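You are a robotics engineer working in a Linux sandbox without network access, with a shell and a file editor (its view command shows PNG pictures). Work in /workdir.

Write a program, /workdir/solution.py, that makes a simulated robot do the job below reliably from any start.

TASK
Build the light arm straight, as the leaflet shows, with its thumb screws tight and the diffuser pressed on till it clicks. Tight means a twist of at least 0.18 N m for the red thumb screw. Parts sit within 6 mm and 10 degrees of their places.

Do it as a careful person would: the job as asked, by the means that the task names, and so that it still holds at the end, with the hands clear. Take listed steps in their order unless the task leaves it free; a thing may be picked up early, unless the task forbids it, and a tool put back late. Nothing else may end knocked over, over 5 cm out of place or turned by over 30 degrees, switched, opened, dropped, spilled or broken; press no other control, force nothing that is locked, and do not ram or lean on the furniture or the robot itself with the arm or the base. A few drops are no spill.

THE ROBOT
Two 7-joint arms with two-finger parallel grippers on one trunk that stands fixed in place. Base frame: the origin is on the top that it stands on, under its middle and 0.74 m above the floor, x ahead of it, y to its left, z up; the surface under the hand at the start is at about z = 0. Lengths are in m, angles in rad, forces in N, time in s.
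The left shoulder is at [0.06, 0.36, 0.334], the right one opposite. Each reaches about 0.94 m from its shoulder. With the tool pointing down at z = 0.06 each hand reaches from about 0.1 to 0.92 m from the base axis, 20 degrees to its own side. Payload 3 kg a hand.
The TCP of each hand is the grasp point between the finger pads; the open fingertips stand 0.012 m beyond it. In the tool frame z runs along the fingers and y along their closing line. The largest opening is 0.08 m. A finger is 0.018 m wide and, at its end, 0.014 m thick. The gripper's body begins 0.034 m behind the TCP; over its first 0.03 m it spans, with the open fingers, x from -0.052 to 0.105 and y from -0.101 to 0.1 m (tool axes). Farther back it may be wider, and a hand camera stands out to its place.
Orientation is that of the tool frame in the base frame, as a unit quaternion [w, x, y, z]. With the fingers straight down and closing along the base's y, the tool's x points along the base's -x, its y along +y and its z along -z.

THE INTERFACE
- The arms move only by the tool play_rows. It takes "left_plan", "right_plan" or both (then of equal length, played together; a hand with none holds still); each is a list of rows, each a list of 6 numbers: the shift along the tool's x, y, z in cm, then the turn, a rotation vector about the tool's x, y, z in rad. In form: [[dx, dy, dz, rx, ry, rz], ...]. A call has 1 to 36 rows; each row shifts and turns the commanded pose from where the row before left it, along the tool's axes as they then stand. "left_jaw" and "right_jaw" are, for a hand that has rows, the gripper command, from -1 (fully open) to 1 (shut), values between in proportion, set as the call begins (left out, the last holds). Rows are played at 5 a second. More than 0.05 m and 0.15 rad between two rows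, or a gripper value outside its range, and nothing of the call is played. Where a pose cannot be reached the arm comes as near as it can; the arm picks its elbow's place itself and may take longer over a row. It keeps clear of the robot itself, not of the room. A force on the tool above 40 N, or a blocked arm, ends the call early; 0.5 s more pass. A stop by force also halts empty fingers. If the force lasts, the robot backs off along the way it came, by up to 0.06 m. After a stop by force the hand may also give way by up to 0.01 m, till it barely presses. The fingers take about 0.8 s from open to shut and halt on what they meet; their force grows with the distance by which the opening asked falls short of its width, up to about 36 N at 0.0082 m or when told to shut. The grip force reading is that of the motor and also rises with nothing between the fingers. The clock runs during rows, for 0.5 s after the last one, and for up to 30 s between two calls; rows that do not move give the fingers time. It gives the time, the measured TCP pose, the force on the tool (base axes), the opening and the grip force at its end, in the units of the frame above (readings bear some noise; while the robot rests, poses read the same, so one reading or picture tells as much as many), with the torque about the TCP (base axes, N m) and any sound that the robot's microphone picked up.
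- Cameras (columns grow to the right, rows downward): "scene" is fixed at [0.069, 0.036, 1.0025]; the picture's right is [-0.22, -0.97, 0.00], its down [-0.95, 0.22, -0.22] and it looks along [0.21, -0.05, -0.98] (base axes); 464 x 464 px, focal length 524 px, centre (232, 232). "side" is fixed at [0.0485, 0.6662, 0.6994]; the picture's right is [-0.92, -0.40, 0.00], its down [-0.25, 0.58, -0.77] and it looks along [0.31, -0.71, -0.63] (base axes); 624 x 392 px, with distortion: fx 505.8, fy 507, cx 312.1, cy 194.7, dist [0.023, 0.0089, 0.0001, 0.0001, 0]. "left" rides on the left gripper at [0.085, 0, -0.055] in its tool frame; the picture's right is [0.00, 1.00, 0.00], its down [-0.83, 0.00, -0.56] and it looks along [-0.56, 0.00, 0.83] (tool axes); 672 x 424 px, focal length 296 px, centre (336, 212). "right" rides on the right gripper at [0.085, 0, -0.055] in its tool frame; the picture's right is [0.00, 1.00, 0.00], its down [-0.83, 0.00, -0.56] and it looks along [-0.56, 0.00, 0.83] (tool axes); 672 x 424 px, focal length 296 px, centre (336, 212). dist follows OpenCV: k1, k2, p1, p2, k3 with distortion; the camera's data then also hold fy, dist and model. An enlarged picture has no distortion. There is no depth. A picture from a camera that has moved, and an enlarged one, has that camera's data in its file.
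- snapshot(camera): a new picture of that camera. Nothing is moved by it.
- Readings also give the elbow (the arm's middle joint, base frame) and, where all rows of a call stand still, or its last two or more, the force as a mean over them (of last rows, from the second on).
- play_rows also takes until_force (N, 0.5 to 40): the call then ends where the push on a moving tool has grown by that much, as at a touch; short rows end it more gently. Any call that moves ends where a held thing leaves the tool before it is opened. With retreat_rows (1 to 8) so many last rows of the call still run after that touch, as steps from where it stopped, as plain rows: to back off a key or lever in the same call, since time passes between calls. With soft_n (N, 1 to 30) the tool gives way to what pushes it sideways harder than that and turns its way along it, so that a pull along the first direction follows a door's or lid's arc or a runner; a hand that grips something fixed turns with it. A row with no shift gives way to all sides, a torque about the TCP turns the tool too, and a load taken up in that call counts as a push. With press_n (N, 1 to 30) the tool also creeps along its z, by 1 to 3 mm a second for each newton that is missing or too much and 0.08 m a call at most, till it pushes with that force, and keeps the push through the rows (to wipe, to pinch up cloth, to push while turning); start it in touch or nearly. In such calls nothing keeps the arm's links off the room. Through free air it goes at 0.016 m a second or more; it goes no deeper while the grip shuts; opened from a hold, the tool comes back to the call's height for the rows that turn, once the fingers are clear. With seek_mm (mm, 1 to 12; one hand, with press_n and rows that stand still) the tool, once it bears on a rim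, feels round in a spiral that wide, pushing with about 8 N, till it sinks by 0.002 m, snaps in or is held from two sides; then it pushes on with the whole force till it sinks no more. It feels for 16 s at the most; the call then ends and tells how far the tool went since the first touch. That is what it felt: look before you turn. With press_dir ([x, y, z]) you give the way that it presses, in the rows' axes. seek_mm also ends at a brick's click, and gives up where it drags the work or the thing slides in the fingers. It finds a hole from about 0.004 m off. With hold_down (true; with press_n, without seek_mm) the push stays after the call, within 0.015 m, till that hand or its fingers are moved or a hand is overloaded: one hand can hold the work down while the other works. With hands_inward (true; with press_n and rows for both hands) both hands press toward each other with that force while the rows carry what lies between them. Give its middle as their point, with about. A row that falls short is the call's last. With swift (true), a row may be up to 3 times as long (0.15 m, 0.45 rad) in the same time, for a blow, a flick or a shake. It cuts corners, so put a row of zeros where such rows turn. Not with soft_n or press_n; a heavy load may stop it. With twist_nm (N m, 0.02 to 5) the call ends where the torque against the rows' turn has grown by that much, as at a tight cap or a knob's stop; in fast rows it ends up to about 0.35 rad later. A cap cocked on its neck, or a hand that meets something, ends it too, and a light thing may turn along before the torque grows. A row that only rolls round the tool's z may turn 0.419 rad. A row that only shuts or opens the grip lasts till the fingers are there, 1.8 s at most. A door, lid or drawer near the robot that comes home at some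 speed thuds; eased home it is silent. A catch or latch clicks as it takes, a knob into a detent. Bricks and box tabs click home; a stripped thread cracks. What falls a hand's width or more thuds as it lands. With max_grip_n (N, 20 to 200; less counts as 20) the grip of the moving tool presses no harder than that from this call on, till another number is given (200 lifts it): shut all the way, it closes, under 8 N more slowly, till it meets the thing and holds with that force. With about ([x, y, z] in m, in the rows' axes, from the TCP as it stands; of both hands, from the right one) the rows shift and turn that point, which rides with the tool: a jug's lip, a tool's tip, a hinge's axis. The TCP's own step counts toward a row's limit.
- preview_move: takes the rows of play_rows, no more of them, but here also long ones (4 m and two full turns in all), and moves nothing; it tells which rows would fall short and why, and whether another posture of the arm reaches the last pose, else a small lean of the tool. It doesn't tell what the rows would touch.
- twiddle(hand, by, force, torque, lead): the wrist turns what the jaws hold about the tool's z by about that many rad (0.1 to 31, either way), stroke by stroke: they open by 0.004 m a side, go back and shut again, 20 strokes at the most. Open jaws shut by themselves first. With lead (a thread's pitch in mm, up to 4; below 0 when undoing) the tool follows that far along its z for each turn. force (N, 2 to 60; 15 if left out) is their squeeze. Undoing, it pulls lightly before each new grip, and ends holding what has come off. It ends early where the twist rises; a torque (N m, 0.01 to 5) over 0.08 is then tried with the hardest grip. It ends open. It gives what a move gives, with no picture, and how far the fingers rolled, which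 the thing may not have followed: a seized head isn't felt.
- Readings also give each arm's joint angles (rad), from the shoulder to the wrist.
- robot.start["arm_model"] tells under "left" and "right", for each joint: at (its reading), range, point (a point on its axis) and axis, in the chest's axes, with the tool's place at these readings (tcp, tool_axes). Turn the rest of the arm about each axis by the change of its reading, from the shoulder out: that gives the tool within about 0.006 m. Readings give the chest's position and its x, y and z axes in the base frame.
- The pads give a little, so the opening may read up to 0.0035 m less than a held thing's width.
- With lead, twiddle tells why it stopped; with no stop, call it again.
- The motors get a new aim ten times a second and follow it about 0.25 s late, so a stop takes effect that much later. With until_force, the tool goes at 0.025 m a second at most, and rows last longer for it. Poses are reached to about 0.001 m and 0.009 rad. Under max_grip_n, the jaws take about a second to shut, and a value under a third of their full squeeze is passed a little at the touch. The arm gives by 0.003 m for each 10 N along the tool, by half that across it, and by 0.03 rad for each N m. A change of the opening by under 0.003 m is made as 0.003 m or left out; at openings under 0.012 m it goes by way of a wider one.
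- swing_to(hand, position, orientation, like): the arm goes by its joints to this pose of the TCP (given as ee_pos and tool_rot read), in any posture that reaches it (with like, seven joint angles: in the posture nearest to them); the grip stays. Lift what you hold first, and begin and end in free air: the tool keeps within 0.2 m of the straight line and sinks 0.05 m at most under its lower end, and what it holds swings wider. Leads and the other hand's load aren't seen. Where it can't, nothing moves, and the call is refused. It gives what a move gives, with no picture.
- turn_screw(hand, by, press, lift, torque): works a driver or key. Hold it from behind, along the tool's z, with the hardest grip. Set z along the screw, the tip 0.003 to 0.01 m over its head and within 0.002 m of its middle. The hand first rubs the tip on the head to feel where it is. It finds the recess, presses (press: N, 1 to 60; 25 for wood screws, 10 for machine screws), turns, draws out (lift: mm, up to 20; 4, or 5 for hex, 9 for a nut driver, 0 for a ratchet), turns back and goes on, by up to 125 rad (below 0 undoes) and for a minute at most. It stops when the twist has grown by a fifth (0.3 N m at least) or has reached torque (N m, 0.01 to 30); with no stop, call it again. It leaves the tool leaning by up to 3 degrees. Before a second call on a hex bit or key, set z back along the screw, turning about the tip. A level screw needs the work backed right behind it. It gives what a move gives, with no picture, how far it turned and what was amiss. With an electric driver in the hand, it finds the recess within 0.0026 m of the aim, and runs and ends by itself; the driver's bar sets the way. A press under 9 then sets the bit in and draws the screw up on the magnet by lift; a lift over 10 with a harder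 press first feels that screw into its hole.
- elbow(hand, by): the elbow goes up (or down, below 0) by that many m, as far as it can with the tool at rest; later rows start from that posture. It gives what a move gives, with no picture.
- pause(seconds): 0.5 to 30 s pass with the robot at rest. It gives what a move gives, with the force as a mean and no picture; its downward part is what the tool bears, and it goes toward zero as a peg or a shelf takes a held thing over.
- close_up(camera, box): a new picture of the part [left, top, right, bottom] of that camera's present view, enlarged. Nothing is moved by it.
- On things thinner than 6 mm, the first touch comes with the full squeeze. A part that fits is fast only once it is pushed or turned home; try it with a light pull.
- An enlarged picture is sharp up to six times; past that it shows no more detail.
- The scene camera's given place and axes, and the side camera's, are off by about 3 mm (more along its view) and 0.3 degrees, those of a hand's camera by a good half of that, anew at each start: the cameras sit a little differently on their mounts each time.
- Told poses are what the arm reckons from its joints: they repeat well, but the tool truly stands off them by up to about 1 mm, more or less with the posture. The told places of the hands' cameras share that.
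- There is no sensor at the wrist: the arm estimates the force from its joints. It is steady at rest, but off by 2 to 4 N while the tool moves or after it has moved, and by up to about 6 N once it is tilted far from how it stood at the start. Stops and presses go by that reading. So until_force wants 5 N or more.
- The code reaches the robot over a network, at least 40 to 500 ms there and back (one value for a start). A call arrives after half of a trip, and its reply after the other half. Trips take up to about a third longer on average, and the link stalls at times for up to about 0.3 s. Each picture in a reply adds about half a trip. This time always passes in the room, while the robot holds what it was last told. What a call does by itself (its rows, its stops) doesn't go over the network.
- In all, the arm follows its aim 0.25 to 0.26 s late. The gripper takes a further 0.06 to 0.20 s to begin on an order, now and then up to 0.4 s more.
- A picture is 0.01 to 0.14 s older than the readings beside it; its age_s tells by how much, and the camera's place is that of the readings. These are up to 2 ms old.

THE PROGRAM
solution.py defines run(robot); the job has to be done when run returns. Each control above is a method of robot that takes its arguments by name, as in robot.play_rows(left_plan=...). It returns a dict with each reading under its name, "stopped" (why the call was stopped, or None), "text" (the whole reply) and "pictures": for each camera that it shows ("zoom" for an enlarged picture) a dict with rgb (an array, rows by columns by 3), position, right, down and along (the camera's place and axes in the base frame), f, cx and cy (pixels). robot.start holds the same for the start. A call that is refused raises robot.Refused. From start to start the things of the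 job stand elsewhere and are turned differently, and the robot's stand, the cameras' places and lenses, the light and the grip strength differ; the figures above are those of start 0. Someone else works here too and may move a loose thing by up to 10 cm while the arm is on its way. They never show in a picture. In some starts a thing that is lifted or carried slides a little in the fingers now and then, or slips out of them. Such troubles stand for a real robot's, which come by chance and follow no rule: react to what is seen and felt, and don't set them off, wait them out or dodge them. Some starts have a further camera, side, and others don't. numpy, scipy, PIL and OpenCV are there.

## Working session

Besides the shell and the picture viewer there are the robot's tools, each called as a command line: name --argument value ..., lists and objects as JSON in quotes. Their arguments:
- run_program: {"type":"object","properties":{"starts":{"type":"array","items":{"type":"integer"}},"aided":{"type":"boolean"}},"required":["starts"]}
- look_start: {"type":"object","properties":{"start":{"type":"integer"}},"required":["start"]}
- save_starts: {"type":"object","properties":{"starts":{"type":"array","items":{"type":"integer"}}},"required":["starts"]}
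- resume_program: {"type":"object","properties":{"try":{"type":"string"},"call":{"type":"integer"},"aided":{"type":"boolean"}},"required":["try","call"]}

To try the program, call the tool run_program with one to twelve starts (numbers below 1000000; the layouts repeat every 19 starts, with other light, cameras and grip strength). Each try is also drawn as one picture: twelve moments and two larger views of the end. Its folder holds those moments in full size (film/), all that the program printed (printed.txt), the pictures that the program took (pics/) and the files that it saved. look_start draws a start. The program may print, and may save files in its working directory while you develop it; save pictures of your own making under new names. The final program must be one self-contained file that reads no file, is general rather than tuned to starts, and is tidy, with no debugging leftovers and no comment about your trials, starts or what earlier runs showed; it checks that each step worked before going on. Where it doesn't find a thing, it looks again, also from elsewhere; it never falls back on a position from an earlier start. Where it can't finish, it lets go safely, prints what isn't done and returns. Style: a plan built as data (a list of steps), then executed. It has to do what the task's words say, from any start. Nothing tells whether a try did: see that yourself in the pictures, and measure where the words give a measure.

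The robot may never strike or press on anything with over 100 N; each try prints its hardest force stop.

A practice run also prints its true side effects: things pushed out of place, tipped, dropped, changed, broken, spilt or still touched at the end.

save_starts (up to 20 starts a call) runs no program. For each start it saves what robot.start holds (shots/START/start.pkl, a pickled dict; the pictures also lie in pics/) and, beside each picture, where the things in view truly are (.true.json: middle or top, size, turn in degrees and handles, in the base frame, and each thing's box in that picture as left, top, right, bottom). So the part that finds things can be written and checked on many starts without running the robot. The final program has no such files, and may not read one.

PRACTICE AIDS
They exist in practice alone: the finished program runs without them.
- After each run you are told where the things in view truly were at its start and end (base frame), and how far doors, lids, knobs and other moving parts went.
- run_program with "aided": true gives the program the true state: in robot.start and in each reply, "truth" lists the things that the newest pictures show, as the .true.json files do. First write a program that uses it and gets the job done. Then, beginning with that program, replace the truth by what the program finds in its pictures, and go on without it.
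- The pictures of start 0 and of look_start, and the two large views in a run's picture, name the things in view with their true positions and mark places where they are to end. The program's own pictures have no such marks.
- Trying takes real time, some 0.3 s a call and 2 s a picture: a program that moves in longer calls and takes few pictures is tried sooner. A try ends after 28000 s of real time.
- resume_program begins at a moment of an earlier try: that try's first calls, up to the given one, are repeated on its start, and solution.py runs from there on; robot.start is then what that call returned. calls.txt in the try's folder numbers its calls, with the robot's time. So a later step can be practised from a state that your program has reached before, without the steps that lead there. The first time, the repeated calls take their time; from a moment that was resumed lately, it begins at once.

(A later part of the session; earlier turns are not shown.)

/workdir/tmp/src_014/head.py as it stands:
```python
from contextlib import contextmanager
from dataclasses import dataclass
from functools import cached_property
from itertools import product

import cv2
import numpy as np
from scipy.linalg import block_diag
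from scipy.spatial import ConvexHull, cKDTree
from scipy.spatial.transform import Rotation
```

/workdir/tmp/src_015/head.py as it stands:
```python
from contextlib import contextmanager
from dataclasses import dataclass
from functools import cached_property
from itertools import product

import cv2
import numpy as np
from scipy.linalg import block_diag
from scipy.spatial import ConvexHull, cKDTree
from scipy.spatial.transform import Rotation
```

```bash
cd /workdir; wc -l src/*.py; cat mk.sh; cat src/head.py; cat src/job.py
```

```text
   280 src/arms.py
    80 src/base.py
    87 src/debug.py
    16 src/e1.py
    28 src/e10.py
    18 src/e11.py
    16 src/e12.py
    33 src/e2.py
    18 src/e3.py
    38 src/e4.py
     9 src/e5.py
    41 src/e6.py
    27 src/e7.py
    49 src/e8.py
    23 src/e9.py
   232 src/eyes.py
   268 src/grasps.py
    12 src/head.py
   435 src/job.py
   143 src/kin.py
   257 src/shapes.py
    15 src/sw.py
   285 src/vision.py
   141 src/world.py
  2551 total
#!/bin/bash
# usage: mk.sh extra-files...
cd /workdir; cat src/head.py src/kin.py src/shapes.py src/vision.py src/world.py src/arms.py src/eyes.py src/grasps.py src/job.py $(for f in "$@"; do echo src/$f.py; done) > solution.py; python3 -c "import ast;ast.parse(open('solution.py').read())" && wc -l solution.py
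from contextlib import contextmanager
from copy import copy
from dataclasses import dataclass
from functools import cached_property
from itertools import product

import cv2
import numpy as np
from scipy.linalg import block_diag
from scipy.spatial import ConvexHull, cKDTree
from scipy.spatial.transform import Rotation



# ---------------------------------------------------------------- handling
def need(condition, complaint, kind=Trouble):
    if not condition:
        raise kind(complaint)


class Handler:
    """Picks things up, passes them on and puts them down."""

    def __init__(self, robot):
        self.world = World()
        self.arms = Arms(robot, self.world)
        self.eyes = Eyes(robot, self.arms, self.world)
        self.planner = Planner(self.arms, self.world)

    def holder_of(self, thing):
        return next((hand for hand in HANDS if self.arms.held[hand] is thing), None)

    def present_grasp(self, hand):
        return Grasp(inv(self.arms.hold[hand]), self.arms.opening(hand) + 0.5 * MM)

    @contextmanager
    def over(self, hand, tool, roll=0.0):
        """Brings the hand above a pose, and lifts it again whatever happens there."""
        self.arms.use(hand)
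        need(self.arms.go(hand, [above(tool), tool], roll), f"the {hand} arm finds no way there")
        try:
            yield
        finally:
            self.arms.line(hand, above(self.arms.aim[hand]), step=0.012)

    def approach(self, hand, tool, slack=0.7 * MM):
        """Moves carefully to a pose where nothing should be in the way."""
        need(not self.arms.line(hand, tool, until_force=10), f"the {hand} hand met something")
        self.arms.settle(hand, tool, slack=slack)

    def lower(self, hand, tool, force):
        """Moves down to a pose or to a touch, and tells how far above the pose the tool ended."""
        self.arms.line(hand, tool, step=0.004, until_force=force)
        return self.arms.tool(hand)[2, 3] - tool[2, 3]

    def grip(self, hand, thing, grasp):
        arms, opening = self.arms, self.arms.opening(hand)
        arms.jaws(hand, 0, max_grip_n=20 if thing.kind is DIFFUSER else 200)
        if not -4 * MM < arms.opening(hand) - grasp.width < 2 * MM:
            arms.jaws(hand, opening)
            raise Trouble(f"the {hand} hand did not get hold of the {thing.kind.name}")
        thing.T = arms.tool(hand) @ inv(grasp.tool)
        arms.take(hand, thing)

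    def release(self, hand, opening):
        self.arms.take(hand, None)
        self.arms.jaws(hand, opening)

    def pick(self, thing, goal):
        """Picks a thing up, unless a last look or a neighbour in the way calls for a new plan."""
        near = [other for other in self.world.loose if thing.distance(other.points).min() < 0.04]
        if not all(other.inspected for other in near):
            self.eyes.inspect(thing)
        visit = self.planner.picking(thing, goal)
        if visit is None:
            others = [other for other in near if other is not thing]
            if others and goal:
                return self.set_aside(min(others, key=lambda other: thing.distance(other.points).min()))
            return self.drag(thing)
        hand, before = visit.hand, thing.T
        with self.over(hand, visit.tool):
            self.arms.jaws(hand, visit.opening)
            need(self.eyes.refit(hand, thing, tilt=(0.05, 0.05, 0.1)) or self.eyes.recognise(hand, thing),
                 f"the {thing.kind.name} is no longer where it was")
            tool = carried(visit.tool, thing, before)
            if not within(gap(tool, visit.tool), 8 * MM, 0.2) or min(self.planner.room(tool, visit.opening, [thing])) < 0.3 * MM:
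                return
            self.arms.line(hand, above(tool))
            self.approach(hand, tool)
            self.grip(hand, thing, Grasp(inv(thing.T) @ carried(before @ visit.grasp.tool, thing, before), visit.grasp.width))
            thing.inspected = False
        need(self.eyes.see_held(hand), f"the {thing.kind.name} sits badly in the {hand} hand")

    def drag(self, thing):
        """Draws a thing that no hand can grip into the open."""
        found = self.planner.dragging(thing)
        need(found, f"no hand can get at the {thing.kind.name}")
        (visit, shift), before = found, thing.middle
        hand = visit.hand
        with self.over(hand, visit.tool):
            self.arms.jaws(hand, 0)
            need(self.eyes.refit(hand, thing, tilt=(0.05, 0.05, 0.1)), f"the {thing.kind.name} is no longer where it was")
            tool = moved(visit.tool, thing.middle - before)
            self.approach(hand, moved(tool, 2 * MM * UP))
            self.arms.shift(hand, shift, step=0.004, press_n=7, press_dir=(-tool[2, :3]).tolist())
            thing.T, thing.inspected = moved(thing.T, shift), False

    def put(self, visit):
        hand = visit.hand
        thing = self.arms.held[hand]
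        with self.over(hand, visit.tool):
            before = thing.T
            seen = self.eyes.see_held(hand)
            tool = visit.tool @ inv(self.arms.tool(hand)) @ inv(carried(np.eye(4), thing, before)) @ self.arms.tool(hand)
            self.arms.line(hand, above(tool))
            short = self.lower(hand, moved(tool, -0.7 * MM * UP), 8)
            need(short < 5 * MM or not seen, f"something lies where the {thing.kind.name} should go")
            self.release(hand, visit.opening if seen else max(visit.opening, 0.04))

    def put_aside(self, hand):
        visit = self.planner.setting_aside(hand, self.arms.held[hand], self.present_grasp(hand))
        need(visit, f"there is no free place for the {self.arms.held[hand].kind.name}")
        self.put(visit)

    def set_aside(self, thing):
        for _ in range(4):
            self.pick(thing, None)
            if hand := self.holder_of(thing):
                return self.put_aside(hand)
        raise Trouble(f"the {thing.kind.name} can't be made out")

    def hand_over(self, giver, goal):
        arms, taker, thing = self.arms, OTHER[giver], self.arms.held[giver]
        other = self.planner.taking_over(giver, thing, self.present_grasp(giver), goal)
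        arms.use(giver)
        meetings = self.planner.meeting(giver, self.present_grasp(giver), other)
        if not any(arms.go(giver, [give]) for give in meetings[:3]):
            return self.put_aside(giver)
        need(self.eyes.see_held(giver), f"the {thing.kind.name} sits badly in the {giver} hand")
        other = self.planner.taking_over(giver, thing, self.present_grasp(giver), goal)
        need(other, f"the {thing.kind.name} has slid in the {giver} hand")
        tool = thing.T @ other.tool
        arms.jaws(taker, other.width + WIDE)
        need(arms.go(taker, [tool @ STEP_BACK, tool]), f"the {taker} hand can't come to the {giver} one")
        leaving, way_out = taker, tool @ STEP_BACK
        try:
            for distance in (0.02, 0):
                before = thing.T
                need(self.eyes.see_offered(taker, thing), f"the {taker} hand does not see the {thing.kind.name}")
                tool = carried(tool, thing, before)
                self.approach(taker, tool @ pose([0, 0, -distance]))
            self.grip(taker, thing, Grasp(inv(thing.T) @ tool, other.width))
            leaving, way_out = giver, arms.aim[giver] @ STEP_BACK
            self.release(giver, arms.opening(giver) + WIDE)
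        finally:
            arms.line(leaving, way_out, step=0.012)
            arms.park(leaving)
        need(self.eyes.see_held(taker), f"the {thing.kind.name} sits badly in the {taker} hand")

    def fetch(self, thing, goal):
        """Gets a thing into a hand that can bring it to its goal, and tells how that hand does so."""
        for _ in range(10):
            hand = self.holder_of(thing)
            if hand is None:
                self.pick(thing, goal)
            elif visit := self.planner.placing([hand], thing, self.present_grasp(hand), goal):
                return visit
            elif self.planner.taking_over(hand, thing, self.present_grasp(hand), goal):
                self.hand_over(hand, goal)
            else:
                self.put_aside(hand)
        raise Trouble(f"no grip is found that brings the {thing.kind.name} to its place")

    def make_way(self, kind, poses, tools, opening):
        """Looks round, moves what is in the way of these poses of a part and of the hand, and returns the part to use."""
        world = self.world
        self.eyes.survey()
        line = apply(world.board.T, np.linspace([0, 0, 0], [0.22, 0, 0], 23))
        parts = [thing for thing in world.loose if thing.kind is kind]
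        need(parts, f"no {kind.name} is to be found")
        part = min(parts, key=lambda thing: thing.distance(line).min() + 0.1 * self.arms.whim() - bool(self.holder_of(thing)))
        blockers = [thing for thing in world.loose if thing is not part and not self.holder_of(thing) and (
            any(Thing(kind, T).distance(thing.points).min() < 10 * MM for T in poses)
            or any(hand_distance(tool, opening, thing.points) < 2.5 * MM for tool in tools))]
        for hand in HANDS:
            held = self.arms.held[hand]
            if held and (blockers or held is not part or self.arms.failures > 2 or not self.eyes.see_held(hand)):
                self.put_aside(hand)
        for thing in blockers:
            self.set_aside(thing)
        return part


# ---------------------------------------------------------------- the job
RUN_UP = 25 * MM
SLIDE_HEIGHT = 20.5 * MM
SCREW_ENTRY = 12 * MM
SHANK = 17 * MM
TORQUE, PITCH = 0.27, 0.8
DIFFUSER_SEAT = 14 * MM
CLICK_FORCES = (32, 38)
KNOB_GRASP = Grasp(tool_down([0, 0, 0.5 * MM], 0), 25.4 * MM)
SLIDER = "left"


def flat(T):
    """A pose laid flat on the board."""
    return pose([*T[:2, 3], BOARD_TOP]) @ turn(z=yaw_of(T))


class Builder(Handler):
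    """The steps of the job. Each one checks its own result."""

    def links(self):
        return [thing for thing in self.world.built if thing.kind not in (SCREW, DIFFUSER)]

    def seat(self, base, kind):
        """The pose of a part that is joined to this one and keeps the light arm straight."""
        joint = flat(base.hole(base.kind.fork))[:3, 3]
        return frame(joint, UP, apply(self.world.board.T, [0.25, 0, 0]) - joint) @ pose([-kind.plug, 0, 0])

    def measure(self, hand, link, *terms):
        """Measures a part that lies flat on the board. False if it is not there."""
        link.T = flat(link.T)
        self.arms.note_hold(link)
        return self.eyes.refit(hand, link, *terms)

    def misfit(self, base, part):
        """How far a part's hinge hole and its heading are from where they should be."""
        seat = Thing(part.kind, self.seat(base, part.kind))
        return gap(flat(seat.hole(part.kind.plug)), flat(part.hole(part.kind.plug)))

    def steer(self, base, part, lead):
        """Slides the held part on the board till it lies in line, this far out of its seat."""
        arms, seat = self.arms, self.seat(base, part.kind)
        there = seat @ pose([lead, 0, 0]) @ inv(flat(part.T)) @ arms.tool(SLIDER)
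        tool = flat(there @ turn(y=np.pi)) @ tool_down([0, 0, SLIDE_HEIGHT], 0)
        if not arms.line(SLIDER, tool, step=0.003, until_force=15):
            arms.settle(SLIDER, tool, seat[:3, 0], 0.35 * MM)

    def get_ready(self):
        arms = self.arms
        for hand in HANDS:
            arms.shift(hand, max(0, PARKED[hand][2, 3] - arms.tool(hand)[2, 3]) * UP)
        for hand in HANDS:
            self.eyes.calibrate(hand)
        self.eyes.measure_grip(self.eyes.find_board())

    def slide_in(self, kind):
        """Lays an arm or the lamp before the open joint, and slides its prongs in."""
        arms, base = self.arms, self.links()[-1]
        grasp = Grasp(tool_down([0, 0, SLIDE_HEIGHT], 0), (46 if kind is LAMP else 15.4) * MM)
        lane = [self.seat(base, kind) @ pose([x, 0, 0]) for x in (0, RUN_UP)]
        part = self.make_way(kind, lane, [T @ grasp.tool for T in lane], grasp.width + WIDE)
        if not self.holder_of(part):
            self.eyes.inspect(part)
        x, y, z = apply(inv(lane[0]), part.T[:3, 3])
        if not (-3 * MM < x < RUN_UP + 5 * MM and np.hypot(y, z) < 8 * MM and gap(part.T, lane[0])[1] < 0.2):
            self.put(self.fetch(part, Goal(lane[1:], MOST_LEAN)))
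        with self.over(SLIDER, flat(part.T) @ grasp.tool):
            opening = grasp.width + (NARROW if kind is LAMP else WIDE)
            arms.jaws(SLIDER, opening)
            need(self.measure(SLIDER, part, 4 * MM, (0.004, 0.004, 0.1)), f"the {kind.name} does not lie before the joint")
            need(self.measure(SLIDER, base), f"the {base.kind.name} is not in its place")
            tool = flat(part.T) @ grasp.tool
            arms.line(SLIDER, above(tool))
            self.approach(SLIDER, tool, 0.4 * MM)
            self.grip(SLIDER, part, grasp)
            try:
                self.join(base, part)
            finally:
                self.release(SLIDER, opening)
        part.inspected = False
        need(self.measure(SLIDER, part) and within(self.misfit(base, part), 1.2 * MM, 0.02),
             f"the {kind.name} does not sit right in its joint")
        self.world.mount(part)

    def join(self, base, part):
        need(self.measure(SLIDER, part, 2 * MM), f"the {part.kind.name} sits badly in the hand")
        self.measure(SLIDER, base, 1 * MM, (0.002, 0.002, 0.005))
        lead = apply(inv(self.seat(base, part.kind)), part.T[:3, 3])[0]
        self.steer(base, part, lead)
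        for _ in range(4):
            self.steer(base, part, 0)
            self.measure(SLIDER, part, 2 * MM)
            if within(self.misfit(base, part), 0.6 * MM, 0.01):
                return
        if not within(self.misfit(base, part), 3 * MM, 0.2):
            self.steer(base, part, RUN_UP)
            raise Trouble(f"the {part.kind.name} does not slide into its joint")

    def standing(self, depth):
        """The pose of a screw whose tip is this deep in the last joint."""
        part = self.links()[-1]
        return pose(part.hole(part.kind.plug)[:3, 3] + (SCREW_LENGTH - depth) * UP)

    def check_joint(self, hand):
        base, part = self.links()[-2:]
        need(self.measure(hand, part) and within(self.misfit(base, part), 5 * MM, 0.03),
             f"the {part.kind.name} has shifted in its joint", Undone)

    def insert(self, kind):
        """Stands a thumb screw in the last joint."""
        arms, poses = self.arms, spun(self.standing(SCREW_ENTRY))
        screw = self.make_way(kind, [], [T @ KNOB_GRASP.tool for T in poses], KNOB_GRASP.width + WIDE)
        visit = self.fetch(screw, Goal(poses, 0.26))
        hand = visit.hand

        def tool_for(depth):
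            return frame(self.standing(depth)[:3, 3], UP, screw.T[:3, 0]) @ inv(arms.hold[hand])

        with self.over(hand, visit.tool):
            self.check_joint(hand)
            for aside in (0, 1.2 * MM, -1.2 * MM):
                for height in (15 * MM, 4 * MM):
                    need(self.eyes.see_held(hand), f"the {kind.name} sits badly in the {hand} hand")
                    self.approach(hand, tool_for(-height))
                self.measure(hand, self.links()[-1], 1.5 * MM)
                arms.settle(hand, tool_for(-4 * MM) @ pose([aside, 0, 0]), slack=0.35 * MM)
                if self.lower(hand, moved(arms.aim[hand], -(SCREW_ENTRY + 5 * MM) * UP), 7) < 4.5 * MM:
                    self.release(hand, visit.opening)
                    return self.world.mount(screw)
                arms.line(hand, tool_for(-15 * MM))
            raise Undone(f"the {kind.name} does not go into the joint")

    def tighten(self, kind):
        """Turns the screw in the last joint till it is tight."""
        arms, screw, part = self.arms, self.world.built[-1], self.links()[-1]
        visit = self.planner.placing(HANDS, screw, KNOB_GRASP, Goal(spun(self.standing(SCREW_ENTRY)), 0.1))
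        need(visit, f"no hand can get at the {kind.name}")
        hand, reply = visit.hand, {}
        with self.over(hand, visit.tool, roll=0.65):
            arms.jaws(hand, KNOB_GRASP.width + WIDE, max_grip_n=200)
            need(self.measure(hand, part), f"the {part.kind.name} is not in its place")
            need(self.eyes.refit(hand, screw, 5 * MM, (0.03, 0.03, 0.3)), f"the {kind.name} is not in the joint", Undone)
            top = [*self.standing(0)[:2, 3], screw.T[2, 3] + KNOB_GRASP.tool[2, 3]]
            self.approach(hand, pose(top, visit.tool[:3, :3]))
            for _ in range(4):
                reply = arms.call("twiddle", hand=hand, by=20, torque=TORQUE, lead=PITCH)
                arms.aim[hand] = arms.tool(hand)
                if reply["stopped"]:
                    break
        need("torque" in (reply["stopped"] or ""), f"the {kind.name} does not get tight")
        screw.T = self.standing(SHANK)
        need(self.measure(hand, part) and self.eyes.refit(hand, screw, 5 * MM, (0.01, 0.01, 0.3))
             and screw.T[2, 3] - self.standing(SHANK)[2, 3] < 2.5 * MM, f"the {kind.name} is not down on the joint")
        screw.T = frame(self.standing(SHANK)[:3, 3], UP, screw.T[:3, 0])
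        self.world.weld()

    def cap(self, kind):
        """Sets the diffuser on the lamp."""
        arms, lamp = self.arms, self.links()[-1]
        poses = spun(lamp.T @ pose(DIFFUSER_SEAT * UP))
        diffuser = self.make_way(kind, poses[:1], [poses[0] @ tool_down([0, 0, 14 * MM], 0)], 48 * MM + WIDE)
        visit = self.fetch(diffuser, Goal(poses, 0.6))
        hand = visit.hand

        def tool_for(height):
            return frame(lamp.T[:3, 3] + (DIFFUSER_SEAT + height) * UP, UP, diffuser.T[:3, 0]) @ inv(arms.hold[hand])

        with self.over(hand, visit.tool):
            need(self.measure(hand, lamp), f"the {lamp.kind.name} is not in its place")
            need(self.eyes.see_held(hand), f"the {kind.name} sits badly in the {hand} hand")
            for aside in (0, 1.5 * MM, -1.5 * MM):
                self.approach(hand, tool_for(10 * MM) @ pose([aside, 0, 0]), 0.45 * MM)
                if self.lower(hand, moved(arms.aim[hand], -13 * MM * UP), 8) < 6.5 * MM:
                    self.release(hand, visit.opening)
                    return self.world.mount(diffuser)
                arms.line(hand, tool_for(15 * MM))
            raise Trouble(f"the {kind.name} does not go over the lamp's rim")

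    def press(self, kind):
        """Presses the diffuser on till it clicks."""
        arms, diffuser, lamp = self.arms, self.world.built[-1], self.links()[-1]
        fingertips = Grasp(tool_down([0, 0, 28 * MM], 0), 0)
        visit = self.planner.placing(HANDS, diffuser, fingertips, Goal(spun(lamp.T @ pose(DIFFUSER_SEAT * UP)), 0.1))
        need(visit, f"no hand can get at the {kind.name}")
        hand = visit.hand
        with self.over(hand, visit.tool):
            arms.jaws(hand, 0)
            need(self.eyes.refit(hand, diffuser, 3 * MM, (0.05, 0.05, 0.03)), f"the {kind.name} is not on the lamp", Undone)
            tool, before = pose(apply(diffuser.T, fingertips.tool[:3, 3]), visit.tool[:3, :3]), diffuser.T
            for force in CLICK_FORCES:
                self.approach(hand, moved(tool, 8 * MM * UP))
                self.lower(hand, moved(tool, -17 * MM * UP), force)
                if clicked := "snap" in arms.heard or "click" in arms.heard:
                    break
        seated = self.eyes.refit(hand, diffuser, 3 * MM, (0.05, 0.05, 0.03)) and diffuser.T[2, 2] > 0.998
        sunk = seated and before[2, 3] - diffuser.T[2, 3] > 0.8 * MM
        need(clicked or sunk, f"the {kind.name} does not click on", Undone)

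    def recover(self):
        """Makes ready for another try."""
        for thing in self.world.loose:
            thing.inspected = False

    def withdraw(self):
        """Puts down what is still held and takes the hands clear."""
        for hand in HANDS:
            if self.arms.held[hand]:
                self.put_aside(hand)
        for hand in HANDS:
            self.arms.park(hand)


PLAN = [
    ("find the board and the hand grip", Builder.get_ready),
    ("slide the long blue arm into the grip", Builder.slide_in, BLUE),
    ("stand the first thumb screw in its joint", Builder.insert, SCREW),
    ("tighten the first thumb screw", Builder.tighten, SCREW),
    ("slide the short gold arm into the blue one", Builder.slide_in, GOLD),
    ("stand the second thumb screw in its joint", Builder.insert, SCREW),
    ("tighten the second thumb screw", Builder.tighten, SCREW),
    ("slide the lamp into the gold arm", Builder.slide_in, LAMP),
    ("stand the third thumb screw in its joint", Builder.insert, SCREW),
    ("tighten the third thumb screw", Builder.tighten, SCREW),
    ("set the diffuser on the lamp", Builder.cap, DIFFUSER),
    ("press the diffuser on till it clicks", Builder.press, DIFFUSER),
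]
MOST_TRIES = 12


def run(robot):
    builder, done, tries = Builder(robot), 0, [0] * len(PLAN)
    while done < len(PLAN) and tries[done] < MOST_TRIES:
        words, action, *arguments = PLAN[done]
        builder.arms.failures = tries[done]
        try:
            action(builder, *arguments)
            print("Done:", words)
            done += 1
            builder.arms.start_afresh()
        except (Trouble, robot.Refused) as trouble:
            print(f"Trying to {words}: {trouble}")
            tries[done] += 1
            if isinstance(trouble, Undone):
                builder.world.unmount()
                done -= 1
            builder.recover()
    for _ in range(3):
        try:
            builder.withdraw()
            break
        except (Trouble, robot.Refused) as trouble:
            print("Trying to take the hands clear:", trouble)
    for words, *_ in PLAN[done:]:
        print("Not done:", words)
```

```bash
cd /workdir; cat src/kin.py src/shapes.py src/world.py
```

```text
# ---------------------------------------------------------------- geometry
HANDS = ("left", "right")
UP = np.array([0.0, 0.0, 1.0])


def unit(v):
    v = np.asarray(v, float)
    return v / np.maximum(np.linalg.norm(v, axis=-1, keepdims=True), 1e-12)


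def rot(v):
    return Rotation.from_rotvec(v).as_matrix()


def rotvec(R):
    return Rotation.from_matrix(R).as_rotvec()


def pose(p=(0, 0, 0), R=np.eye(3)):
    T = np.eye(4)
    T[:3, :3], T[:3, 3] = R, p
    return T


def turn(x=0.0, y=0.0, z=0.0):
    return pose(R=rot([x, y, z]))


def inv(T):
    return pose(-T[:3, :3].T @ T[:3, 3], T[:3, :3].T)


def apply(T, P):
    return np.asarray(P, float) @ T[:3, :3].T + T[:3, 3]


def moved(T, d):
    return pose(d) @ T


def yaw_of(T):
    return np.arctan2(T[1, 0], T[0, 0])


def wrap(a):
    return (a + np.pi) % (2 * np.pi) - np.pi


def gap(A, B):
    """Distance and angle between two poses."""
    return np.linalg.norm(A[:3, 3] - B[:3, 3]), np.linalg.norm(rotvec(A[:3, :3].T @ B[:3, :3]))


def within(difference, distance, angle):
    return difference[0] < distance and difference[1] < angle


def frame(p, z, x):
    """The pose at p with this z axis and its x axis as near to x as can be."""
    z = unit(z)
    x = unit(np.asarray(x, float) - np.dot(x, z) * z)
    return pose(p, np.column_stack([x, np.cross(z, x), z]))


def tool_down(p, heading):
    """Fingers straight down, the hand's camera looking along this heading."""
    return frame(p, -UP, [-np.cos(heading), -np.sin(heading), 0])


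# ---------------------------------------------------------------- kinematics
# The left arm is the mirror image of the right one.
DH_A = (0, 0, 0, 0.0825, -0.0825, 0, 0.088)
DH_D = (0.333, 0, 0.316, 0, 0.384, 0, 0)
DH_TWIST = np.pi / 2 * np.array([0, -1, 1, 1, -1, 1, 1])
JOINT_SIGN = np.array([1, 1, 1, -1, 1, -1, 1])
JOINT_ZERO = np.array([0, 0, 0, 0, 0, np.pi, np.pi / 4])
JOINT_LOW = np.array([-2.862, -1.727, -2.862, 0.105, -2.862, -0.575, -3.647])
JOINT_HIGH = np.array([2.862, 1.727, 2.862, 3.036, 2.862, 3.124, 2.076])
ARM_BASE = pose([0.06, -0.36, 0.001])
FLANGE = pose([0, 0, 0.207]) @ turn(z=3 * np.pi / 4)
MIRROR = np.diag([1.0, -1.0, 1.0, 1.0])


def joint_frame(i, angle):
    c, s = np.cos(angle), np.sin(angle)
    ca, sa = np.cos(DH_TWIST[i]), np.sin(DH_TWIST[i])
    T = np.zeros((len(angle), 4, 4))
    T[:, 0, 0], T[:, 0, 1], T[:, 0, 3] = c, -s, DH_A[i]
    T[:, 1, 0], T[:, 1, 1], T[:, 1, 2], T[:, 1, 3] = s * ca, c * ca, -sa, -sa * DH_D[i]
    T[:, 2, 0], T[:, 2, 1], T[:, 2, 2], T[:, 2, 3] = s * sa, c * sa, ca, ca * DH_D[i]
    T[:, 3, 3] = 1
    return T


def link_frames(hand, q):
    """Frames of the base, the seven links and the tool for each row of q."""
    angle = np.atleast_2d(q) * JOINT_SIGN + JOINT_ZERO
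    frames = [np.broadcast_to(ARM_BASE, (len(angle), 4, 4))]
    for i in range(7):
        frames.append(frames[-1] @ joint_frame(i, angle[:, i]))
    frames = np.stack(frames + [frames[-1] @ FLANGE], 1)
    if hand == "left":
        frames = MIRROR @ frames
        frames[:, 8] = frames[:, 8] @ MIRROR
    return frames


def tool_at(hand, q):
    return link_frames(hand, q)[0, 8]


def postures(hand, T, last_joint=None):
    """All joint vectors (elbow bent the usual way) that put the tool at T."""
    if hand == "left":
        T = MIRROR @ T @ MIRROR
    if last_joint is None:
        last_joint = np.arange(JOINT_LOW[6], JOINT_HIGH[6], 0.03)
    a7 = np.tile(last_joint + JOINT_ZERO[6], 2)
    branch = np.repeat([1.0, -1.0], len(last_joint))
    F6 = inv(ARM_BASE) @ T @ inv(FLANGE) @ np.linalg.inv(joint_frame(6, a7))
    to_shoulder = np.einsum("nji,nj->ni", F6[:, :3, :3], [0, 0, DH_D[0]] - F6[:, :3, 3])
    upper, fore = np.hypot(DH_D[2], DH_A[3]), np.hypot(DH_D[4], DH_A[3])
    with np.errstate(invalid="ignore"):
        inner = np.arccos((upper ** 2 + fore ** 2 - (to_shoulder ** 2).sum(1)) / (2 * upper * fore))
        a4 = inner + np.arctan2(DH_D[2], DH_A[3]) + np.arctan2(DH_D[4], DH_A[3]) - 2 * np.pi
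        across = DH_A[3] * (1 - np.cos(a4)) - DH_D[2] * np.sin(a4)
        along = DH_A[3] * np.sin(a4) - DH_D[2] * np.cos(a4) - DH_D[4]
        x, y, z = to_shoulder.T
        a6 = np.arctan2(x, y) + branch * np.arccos(along / np.hypot(x, y))
    a5 = np.arctan2(z / across, (x * np.cos(a6) - y * np.sin(a6)) / across)
    ok = np.isfinite(a6)
    F6, a4, a5, a6, a7 = F6[ok], a4[ok], a5[ok], a6[ok], a7[ok]
    lower = joint_frame(3, a4) @ joint_frame(4, a5) @ joint_frame(5, a6)
    R3 = F6[:, :3, :3] @ lower[:, :3, :3].transpose(0, 2, 1)
    found = []
    for s in (1, -1):
        a1 = np.arctan2(s * R3[:, 1, 2], s * R3[:, 0, 2])
        a2 = s * np.arccos(np.clip(R3[:, 2, 2], -1, 1))
        a3 = np.arctan2(s * R3[:, 2, 1], -s * R3[:, 2, 0])
        found.append((np.column_stack([a1, a2, a3, a4, a5, a6, a7]) - JOINT_ZERO) * JOINT_SIGN)
    middle = (JOINT_LOW + JOINT_HIGH) / 2
    q = middle + wrap(np.vstack(found) - middle)
    return q[((q > JOINT_LOW) & (q < JOINT_HIGH)).all(1)]


# ---------------------------------------------------------------- shapes (given in mm)
MM = 0.001
COMPASS = unit(np.mgrid[-1:2, -1:2, -1:2].reshape(3, -1).T)


class Solid:
    """A convex piece of something."""

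    def __init__(self, corners):
        self.corners = np.asarray(corners, float)

    @cached_property
    def hull(self):
        return ConvexHull(self.corners)

    @cached_property
    def planes(self):
        return np.unique(self.hull.equations.round(6), axis=0)

    @cached_property
    def points(self):
        return skin([self], 5 * MM)

    def distance(self, P):
        return (P @ self.planes[:, :3].T + self.planes[:, 3]).max(-1)

    def hides(self, eye, P, margin=0.0):
        """Whether the piece, grown by the margin, lies between the eye and each of the points."""
        height = self.planes[:, :3] @ eye + self.planes[:, 3] - margin
        slope = (P - eye) @ self.planes[:, :3].T
        t = -height / np.where(np.abs(slope) < 1e-12, 1e-12, slope)
        enter = np.where(slope < 0, t, 0).max(1)
        return enter < np.minimum(np.where(slope >= 0, t, 1).min(1), 0.998)


def skin(solids, step):
    """Points about a step apart all over the surface of these pieces."""
    points = []
    for solid in solids:
        for triangle in solid.corners[solid.hull.simplices]:
            n = int(np.linalg.norm(triangle - triangle[[1, 2, 0]], axis=1).max() / step * 2) + 1
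            a, b = np.triu_indices(n + 1)
            points.append(np.column_stack([a, b - a, n - b]) / n @ triangle)
    points = np.vstack(points)
    points = points[np.argsort(-np.linalg.norm(points - points.mean(0), axis=1))]
    return points[np.unique(np.round(points / step), axis=0, return_index=True)[1]]


def lathe(profile, x=0.0, y=0.0, sides=32):
    """A round piece from (radius, height) pairs."""
    a = np.arange(sides) * 2 * np.pi / sides
    return Solid([[(x + r * np.cos(t)) * MM, (y + r * np.sin(t)) * MM, z * MM] for r, z in profile for t in a])


def disc(r, z0, z1, bevel, x=0.0, y=0.0, sides=32):
    return lathe([(r - bevel, z0), (r, z0 + bevel), (r, z1 - bevel), (r - bevel, z1)], x, y, sides)


def block(xs, ys, zs, radius=0.0):
    """A box with rounded edges."""
    ways = unit([[0, 0, 1], [0, 1, 0], [1, 0, 0], [0, 1, 1], [1, 0, 1], [1, 1, 0], [1, 1, 1]])
    corners = [np.array([sorted(xs)[i], sorted(ys)[j], sorted(zs)[k]])
               + (2 * np.array([i, j, k]) - 1) * radius * (way - 1)
               for i in (0, 1) for j in (0, 1) for k in (0, 1) for way in ways]
    return Solid(np.unique(corners, axis=0) * MM)


def prongs(x, toward, levels):
    """Round hinge prongs at x, whose necks run 9.5 mm toward the part's body."""
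    return [piece for z0, z1 in levels for piece in (
        disc(8, z0, z1, 0.8, x), block((x + 3 * toward, x + 9.5 * toward), (-6.6, 6.6), (z0, z1), 0.4))]


def knob_quarter(way):
    """Two opposite lobes of a thumb screw's knob."""
    return Solid([np.array([s * r * np.cos(a), s * r * np.sin(a), z]) * MM
                  for s in (1, -1) for a in way + np.linspace(-1, 1, 7) * np.pi / 8
                  for bevel, z in ((0.45, 0), (0, -0.45), (0, -10.9), (0.45, -11.35))
                  for r in [12.3 + 0.65 * np.cos(8 * a) - bevel]])


PLUG_LEVELS = ((7.4, 10.3), (14.1, 17.5))
FORK_LEVELS = ((0, 7.0), (10.7, 13.9))


class Kind:
    """A sort of thing: its pieces by colour, the axes that can point up when it lies, and its hinge holes."""

    def __init__(self, name, layers, ups=(UP,), plug=None, fork=None):
        self.name, self.layers, self.ups, self.plug, self.fork = name, layers, unit(ups), plug, fork
        self.solids = [piece for pieces in layers.values() for piece in pieces]
        self.corners = np.vstack([piece.corners for piece in self.solids])
        self.middle = (self.corners.min(0) + self.corners.max(0)) / 2
        self.radius = np.linalg.norm(self.corners - self.middle, axis=1).max()

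    @cached_property
    def points(self):
        return skin(self.solids, 2.5 * MM)

    @cached_property
    def extremes(self):
        return self.corners[np.unique((self.corners @ COMPASS.T).argmax(0))]

    def lying(self, up, yaw, place):
        """Its pose with that axis up and its middle over a place on the ground."""
        T = turn(z=yaw) @ inv(frame([0, 0, 0], up, [0, 1, 0] if abs(up[0]) > 0.5 else [1, 0, 0]))
        middle = apply(T, self.middle)
        return moved(T, place - np.array([middle[0], middle[1], (self.corners @ up).min()]))


@dataclass(eq=False)
class Thing:
    kind: Kind
    T: np.ndarray
    inspected: bool = False

    @property
    def middle(self):
        return apply(self.T, self.kind.middle)

    @property
    def points(self):
        return apply(self.T, self.kind.points)

    @property
    def solids(self):
        return [(piece, self.T) for piece in self.kind.solids]

    def distance(self, P):
        P = apply(inv(self.T), P)
        return np.min([piece.distance(P) for piece in self.kind.solids], axis=0)

    def hole(self, x):
        """The pose of the upper mouth of the joint at its plug or fork."""
        return self.T @ pose([x, 0, JOINT_HEIGHT])


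def arm_kind(name, colour, half):
    pieces = [block((9 - half, half - 9), (-7.7, 7.7), (0, 17.5), 1.0)]
    pieces += prongs(-half, 1, PLUG_LEVELS) + prongs(half, -1, FORK_LEVELS)
    return Kind(name, {colour: pieces}, (UP, (0, 1, 0), (0, -1, 0), -UP), -half * MM, half * MM)


# Arms: origin under the middle, x toward the fork with the nut. Lamp: under its middle, x away from its prongs.
# Grip: under its hinge hole, x along the finished light arm. Screw: on top of its knob, z up when it stands.
BLUE = arm_kind("long blue arm", "blue", 40)
GOLD = arm_kind("short gold arm", "gold", 26)
LAMP = Kind("video lamp", {
    "dark": [lathe([(21.8, 0), (23, 1.2), (23, 14)]), lathe([(20, 14), (20, 18.8), (18.8, 20)]),
             block((-28, -20), (-7.7, 7.7), (0, 14), 0.5), block((-31, -25.5), (-7.7, 7.7), (0, 17.5), 1.0)]
    + prongs(-40, 1, PLUG_LEVELS),
    "white": [lathe([(17.5, 19.9), (17.5, 20.1)])]}, (UP, -UP), plug=-40 * MM)
SCREW = Kind("red thumb screw", {
    "red": [knob_quarter(k * np.pi / 4) for k in range(4)] + [lathe([(4.3, -11.3), (5, -25), (5, -28)], sides=24)],
    None: [lathe([(2.5, -28), (2.5, -43), (1.3, -45)], sides=12)]}, ((1, 0, 0), (0.95, 0, 0.31), -UP, UP))
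DIFFUSER = Kind("white diffuser", {
    "white": [lathe([(24, 0), (24, 10.3), (22.6, 12.3), (21, 13.8), (14, 15.5), (0.1, 16.3)], sides=48)]}, (UP, -UP))
CRADLE = [piece for s in (1, -1) for piece in (
    block((-27, -8), (16.5 * s, 22.7 * s), (0, 7), 0.6), block((-8.5, -3.1), (6.7 * s, 22.7 * s), (0, 7), 0.6),
    block((-114, -96.6), (16.5 * s, 22.7 * s), (0, 7), 0.6), block((-120.5, -113.5), (6.7 * s, 22.7 * s), (0, 7), 0.6))]
GRIP = Kind("hand grip", {"dark": [block((-113, -9), (-16, 16), (0, 21.4), 4.0)] + prongs(0, -1, FORK_LEVELS) + CRADLE},
            fork=0.0)
HOLDER = Kind("screw holder", {"white": [block((81.5, 205.5), (50, 86), (0, 22))]})
BOARD = Kind("board", {"grey": [block((-206.5, 333.5), (-140, 100), (-8, 0))]})
BOARD_TOP = 8 * MM
# The leaflet: origin at the middle of its lower edge, x away from the robot.
LEAFLET = Kind("leaflet", {"grey": [Solid([[x * MM, y * MM, z * MM] for y in (-210, 210)
                                           for x, z in ((0, 2), (3, 0), (139, 265), (142, 263))])]})
KNOB, SCREW_LENGTH, JOINT_HEIGHT = 12 * MM, 45 * MM, 17.5 * MM

HAND_BODY = [Solid([[x * MM, y * s * MM, z * MM] for s in (1, -1) for x, y, z in (
                (-15, 100, -34), (15, 100, -34), (-20, 103, -42), (20, 103, -42), (-22, 102, -108), (22, 102, -108))]),
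             block((-52, -20), (-20, 20), (-86, -45)), lathe([(46, -94), (46, -160)], sides=12),
             Solid(block((-14, 14), (-15, 15), (-28, 1)).corners @ rot([0, -0.597, 0]).T + [0.085, 0, -0.055]),
             block((20, 85), (-7, 7), (-104, -66))]


def finger(s):
    """Pad and shank of one finger, with the pad's face at y = 0."""
    pad = [(x * t, y, z) for t in (1, -1) for y in (0, 14.2) for x, z in ((8.8, -6.6), (8.8, 8.5), (6, 12))]
    shank = [(x * t, y, z) for t in (1, -1) for x, y, z in (
        (8.8, 7, -6), (8.8, 16, -6), (10.5, 26, -22), (10.5, 26, -34), (10.5, 10, -34), (10.5, 10, -22))]
    return [Solid(np.array(corners) * [MM, s * MM, MM]) for corners in (pad, shank)]


FINGERS = {s: finger(s) for s in (1, -1)}
FINGER_POINTS = {s: skin(FINGERS[s], 3 * MM) for s in (1, -1)}
BODY_POINTS = skin(HAND_BODY, 8 * MM)


def pads(opening):
    """The hand's two dark pads, behind what hides them and their uneven inner faces."""
    covers, dark = [], []
    for s in (1, -1):
        y = opening / MM / 2
        covers += [block((-11, 11), (s * (y - 2), s * (y + 2)), (-8, 13)), block((-10, 10), (s * (y + 7.5), s * (y + 16)), (-14, -6))]
        dark.append(Solid([[x * MM, s * (y + side) * MM, z * MM] for side in (0, 9.5)
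                           for x, z in ((8.8, -5.45), (8.8, 9.67), (6, 11.7), (-8.8, 9.5), (-8.8, -5.45))]))
    return Kind("pads", {None: covers, "dark": dark})


def hand_solids(T, opening):
    """The hand as (piece, pose) pairs, fingers first."""
    return ([(piece, T @ pose([0, s * opening / 2, 0])) for s in (1, -1) for piece in FINGERS[s]]
            + [(piece, T) for piece in HAND_BODY])


def hand_points(T, opening):
    return apply(T, np.vstack([FINGER_POINTS[s] + [0, s * opening / 2, 0] for s in (1, -1)] + [BODY_POINTS]))


def hand_distance(T, opening, P):
    """How near the hand at T comes to these points (0.03 m at most)."""
    P = apply(inv(T), P)
    P = P[(np.abs(P - [0.025, 0, -0.07]) < [0.11, 0.135, 0.115]).all(1)]
    if not len(P):
        return 0.03
    return min(0.03, *(piece.distance(P - at[:3, 3]).min() for piece, at in hand_solids(np.eye(4), opening)))


# Balls that cover the arm: link (8 is the tool), radius, first and last centre, number.
BALL_ROWS = (
    (0, 78, (-75, 0, 50), (0, 0, 60), 2), (0, 62, (0, 0, 130), (0, 0, 130), 1),
    (1, 60, (0, 0, -150), (0, -45, -70), 2), (1, 58, (0, -72, 0), (0, 0, 0), 2),
    (2, 58, (0, 0, 72), (0, 0, 72), 1), (2, 60, (0, -70, 45), (0, -190, 0), 3),
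    (3, 60, (0, 0, -80), (82, 55, 0), 3), (4, 58, (0, 0, 55), (-82, 85, 0), 3),
    (5, 60, (0, 0, -225), (0, 35, -180), 2), (5, 42, (0, 70, -135), (0, 85, -50), 3),
    (5, 52, (0, 76, 0), (0, 76, 0), 1), (6, 54, (0, 0, 5), (44, 0, 0), 2),
    (6, 50, (88, 45, 0), (88, -25, 0), 3), (7, 50, (0, 0, 80), (0, 0, 80), 1),
    (7, 30, (42, 42, 83), (58, 58, 85), 2),
    (8, 30, (0, -80, -58), (0, 80, -58), 5), (8, 30, (0, -80, -88), (0, 80, -88), 5),
    (8, 28, (-35, 0, -65), (-35, 0, -65), 1), (8, 24, (92, 0, -66), (55, 0, -85), 2),
    (8, 22, (0, -45, -22), (0, 45, -22), 4), (8, 16, (0, -42, 0), (0, 42, 0), 5))
BALL_LINK = np.array([row[0] for row in BALL_ROWS for _ in range(row[4])])
BALL_RADIUS = np.array([row[1] for row in BALL_ROWS for _ in range(row[4])]) * MM
BALL_CENTRE = np.vstack([np.linspace(*row[2:]) for row in BALL_ROWS]) * MM


def balls(frames):
    own = frames[:, BALL_LINK]
    return np.einsum("nbij,bj->nbi", own[..., :3, :3], BALL_CENTRE) + own[..., :3, 3]


def box_distance(P, low, high):
    out = np.maximum(np.asarray(low) - P, P - high)
    return np.linalg.norm(np.maximum(out, 0), axis=-1) + np.minimum(out.max(-1), 0)


BALLS = {radius: Solid(radius * 1.1 * COMPASS) for radius in BALL_RADIUS}


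def link_solids(hand, q):
    """The arm without its hand as (piece, pose) pairs."""
    return [(BALLS[radius], pose(centre)) for link, radius, centre
            in zip(BALL_LINK, BALL_RADIUS, balls(link_frames(hand, q))[0]) if link < 8]


# ---------------------------------------------------------------- what is where
PARTS = {SCREW: 3, BLUE: 1, GOLD: 1, LAMP: 1, DIFFUSER: 1}
SURE = 0.6
MOUNTS = Kind("robot's mounts", {None: [lathe([(56, 0), (56, 70)], sides=12), block((-90, 78), (-30, 30), (0, 104))]
                                 + [block((-95, 140), (s * 265, s * 455), (0, 25)) for s in (1, -1)]})
HOLDER_SEATS = [pose([x * MM, 68 * MM, 50.5 * MM]) for x in (99.5, 143.5, 187.5)]


class World:
    def __init__(self):
        self.board = self.holder = self.leaflet = None
        self.mounts = Thing(MOUNTS, np.eye(4))
        self.built, self.loose, self.wanted = [], [], dict(PARTS)

    def set_board(self, T):
        self.board, self.holder = Thing(BOARD, T), Thing(HOLDER, T)

    @property
    def room(self):
        """The far wall's x and the right wall's y."""
        return self.board.middle[:2] + [0.40, -0.62]

    def things(self, without=()):
        return [thing for thing in [self.holder] + self.built + self.loose if thing not in without]

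    def missing(self, kind):
        return self.wanted[kind] - sum(thing.kind is kind for thing in self.loose)

    def forget(self, thing):
        self.loose = [other for other in self.loose if other is not thing]

    def mount(self, thing):
        self.loose.remove(thing)
        self.built.append(thing)
        self.wanted[thing.kind] -= 1

    def unmount(self):
        self.loose.append(self.built.pop())
        self.wanted[self.loose[-1].kind] += 1

    def weld(self):
        """From now on the last link and its tight screw count as one thing."""
        link, screw = self.built[-2:]
        knob = [Solid(apply(inv(link.T) @ screw.T, piece.corners)) for piece in SCREW.layers["red"]]
        kind = Kind(link.kind.name, {"red": knob, **link.kind.layers}, plug=link.kind.plug, fork=link.kind.fork)
        self.built[-2:] = [Thing(kind, link.T)]

    def solids(self, without=()):
        return [pair for thing in self.things(without) + [self.leaflet, self.mounts] for pair in thing.solids]

    def inside_board(self, P):
        """How far within the board's edge these points are."""
        low, high = BOARD.corners.min(0), BOARD.corners.max(0)
        return -box_distance(apply(inv(self.board.T), P)[..., :2], low[:2], high[:2])

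    def ground(self, P, margin=0.0):
        return np.where(self.inside_board(P) > -margin, BOARD_TOP, 0.0)

    def altitude(self, P):
        """How high a thing with these points floats above the ground. At the board's edge, either level will do."""
        return np.clip(0, *((P[:, 2] - self.ground(P, margin)).min() for margin in (2.5 * MM, -2.5 * MM)))

    def on_table(self, P):
        return (P[..., 0] > 0.02) & (P[..., 0] < self.room[0]) & (P[..., 1] > self.room[1]) & (P[..., 1] < 0.55)

    def maps(self, view, hiders):
        """The evidence for loose things in a view."""
        ground = view.on_level(np.stack(np.mgrid[:view.shape[0], :view.shape[1]][::-1], -1), BOARD_TOP)
        grow = int(np.clip(2 * MM / view.pixel(view.on_level(view.centre, 0)), 1, 12))
        known = self.on_table(ground) & ~view.mask([pair for pair in hiders if pair[0] not in HOLDER.solids], grow)
        holder = view.mask(self.holder.solids, grow)
        maps = evidence(view, known & ~holder, self.inside_board(ground) > 0)
        maps["red"] += known * holder * np.clip(likeness("red", view.rgb) / 0.2, 0, 1)
        return maps

    def rested(self, view, kind, T, hiders):
        """Fits a thing once more, now with the knowledge that it lies on the ground."""
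        up = max(kind.ups, key=lambda axis: axis @ T[2, :3])
        inside = self.inside_board(apply(T, kind.points))
        flat = kind is not SCREW and up @ T[2, :3] > 0.993 and not inside.min() < 2 * MM < inside.max() + 4 * MM
        middle = apply(T, kind.middle)
        prior = pose(middle, rot(np.cross(T[:3, :3] @ up, UP)) if flat else np.eye(3)) @ pose(-middle) @ T
        ray = middle - view.eye
        prior = moved(prior, -ray / ray[2] * self.altitude(apply(prior, kind.points)))
        tilt = 0.004 if flat else 0.1
        return fit(view, kind, prior, hiders, 2 * MM, (5 * MM, 5 * MM, 1 * MM), (tilt, tilt, 0.2))

    def propped(self, P):
        """Whether a thing with these points lies off the ground, on the holder or on what has been built."""
        return any(thing.distance(P).min() < 2 * MM for thing in [self.holder] + self.built) and bool(self.altitude(P) > 4 * MM)

    def plausibility(self, kind, T):
        """Near 1 for a pose in which a thing rests on the ground or in the holder; the usual ways up come first."""
        P = apply(T, kind.points)
        if kind is SCREW and T[2, 2] > 0.9 and self.holder.distance(P).min() < -5 * MM:
            return 1 / (1 + ((T - self.holder.T @ HOLDER_SEATS[0])[2, 3] / (8 * MM)) ** 2)
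        usual = 1.0 if (T[2, 2] > 0.8) != (kind is SCREW) else 0.92
        return usual * (0.85 if self.propped(P) else 1 / (1 + (self.altitude(P) / (8 * MM)) ** 2))

    def identify(self, view, maps, kind, uv, hiders, known=()):
        """The best pose for a thing of this kind near a pixel, and how well it agrees with the picture."""
        place = view.on_level(uv, BOARD_TOP + 10 * MM)
        place[2] = self.ground(place)
        guesses = []
        for up in kind.ups:
            round_ = kind in (SCREW, DIFFUSER) and abs(up[2]) > 0.9
            tried = [match(view, maps, kind, kind.lying(up, yaw, place), kind.radius)
                     for yaw in np.arange(1 if round_ else 24) * np.pi / 12]
            best = int(np.argmax([total for total, _, _ in tried]))
            guesses += [tried[best]] + ([tried[best - 12]] if kind.fork else [])
        fits, most = [], max(total for total, _, _ in guesses)
        for T in [T for total, _, T in guesses if total > 0.6 * most] + list(known):
            T, share = best_fit(view, kind, [T], hiders, 5 * MM, (8 * MM, 8 * MM, 4 * MM), (0.2,) * 3)
            fits += [self.rested(view, kind, T, hiders)] + [(T, share)] * self.propped(apply(T, kind.points))
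        for seat in HOLDER_SEATS if kind is SCREW else ():
            T = self.holder.T @ seat
            if np.linalg.norm(view.project(T[:3, 3]) - uv) * view.pixel(T[:3, 3]) < 0.025:
                fits.append(best_fit(view, kind, [T], hiders, 4 * MM, (2 * MM, 2 * MM, 1 * MM), (0.02, 0.02, 1)))
        sums = [match(view, maps, kind, T, 0) for T, _ in fits]
        most = max([1e-9] + [total for total, _, _ in sums])
        rated = [((share + total / most) / 2 * np.clip(filled / 0.4, 0, 1) * np.clip(share / 0.4, 0, 1)
                  * self.plausibility(kind, T), T) for (T, share), (total, filled, _) in zip(fits, sums)]
        return max(rated, key=lambda pair: pair[0], default=(0.0, None))

    def search(self, view, hiders):
        """Adds those of the missing things that lie well within the view to the loose ones."""
        maps = self.maps(view, hiders)
        for kind in PARTS:
            passed = 0
            while self.missing(kind) and passed < 3 and len(candidates := spots(view, maps, kind, passed + 1)) > passed:
                score, T = self.identify(view, maps, kind, candidates[passed], hiders)
                if score < SURE or not view.shows(view.project(apply(T, kind.extremes)), 3).all():
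                    passed += 1
                    continue
                self.loose.append(Thing(kind, T))
                hiders = hiders + self.loose[-1].solids
                covered = view.mask(self.loose[-1].solids, 2)
                for image in maps.values():
                    image[covered] = 0
```

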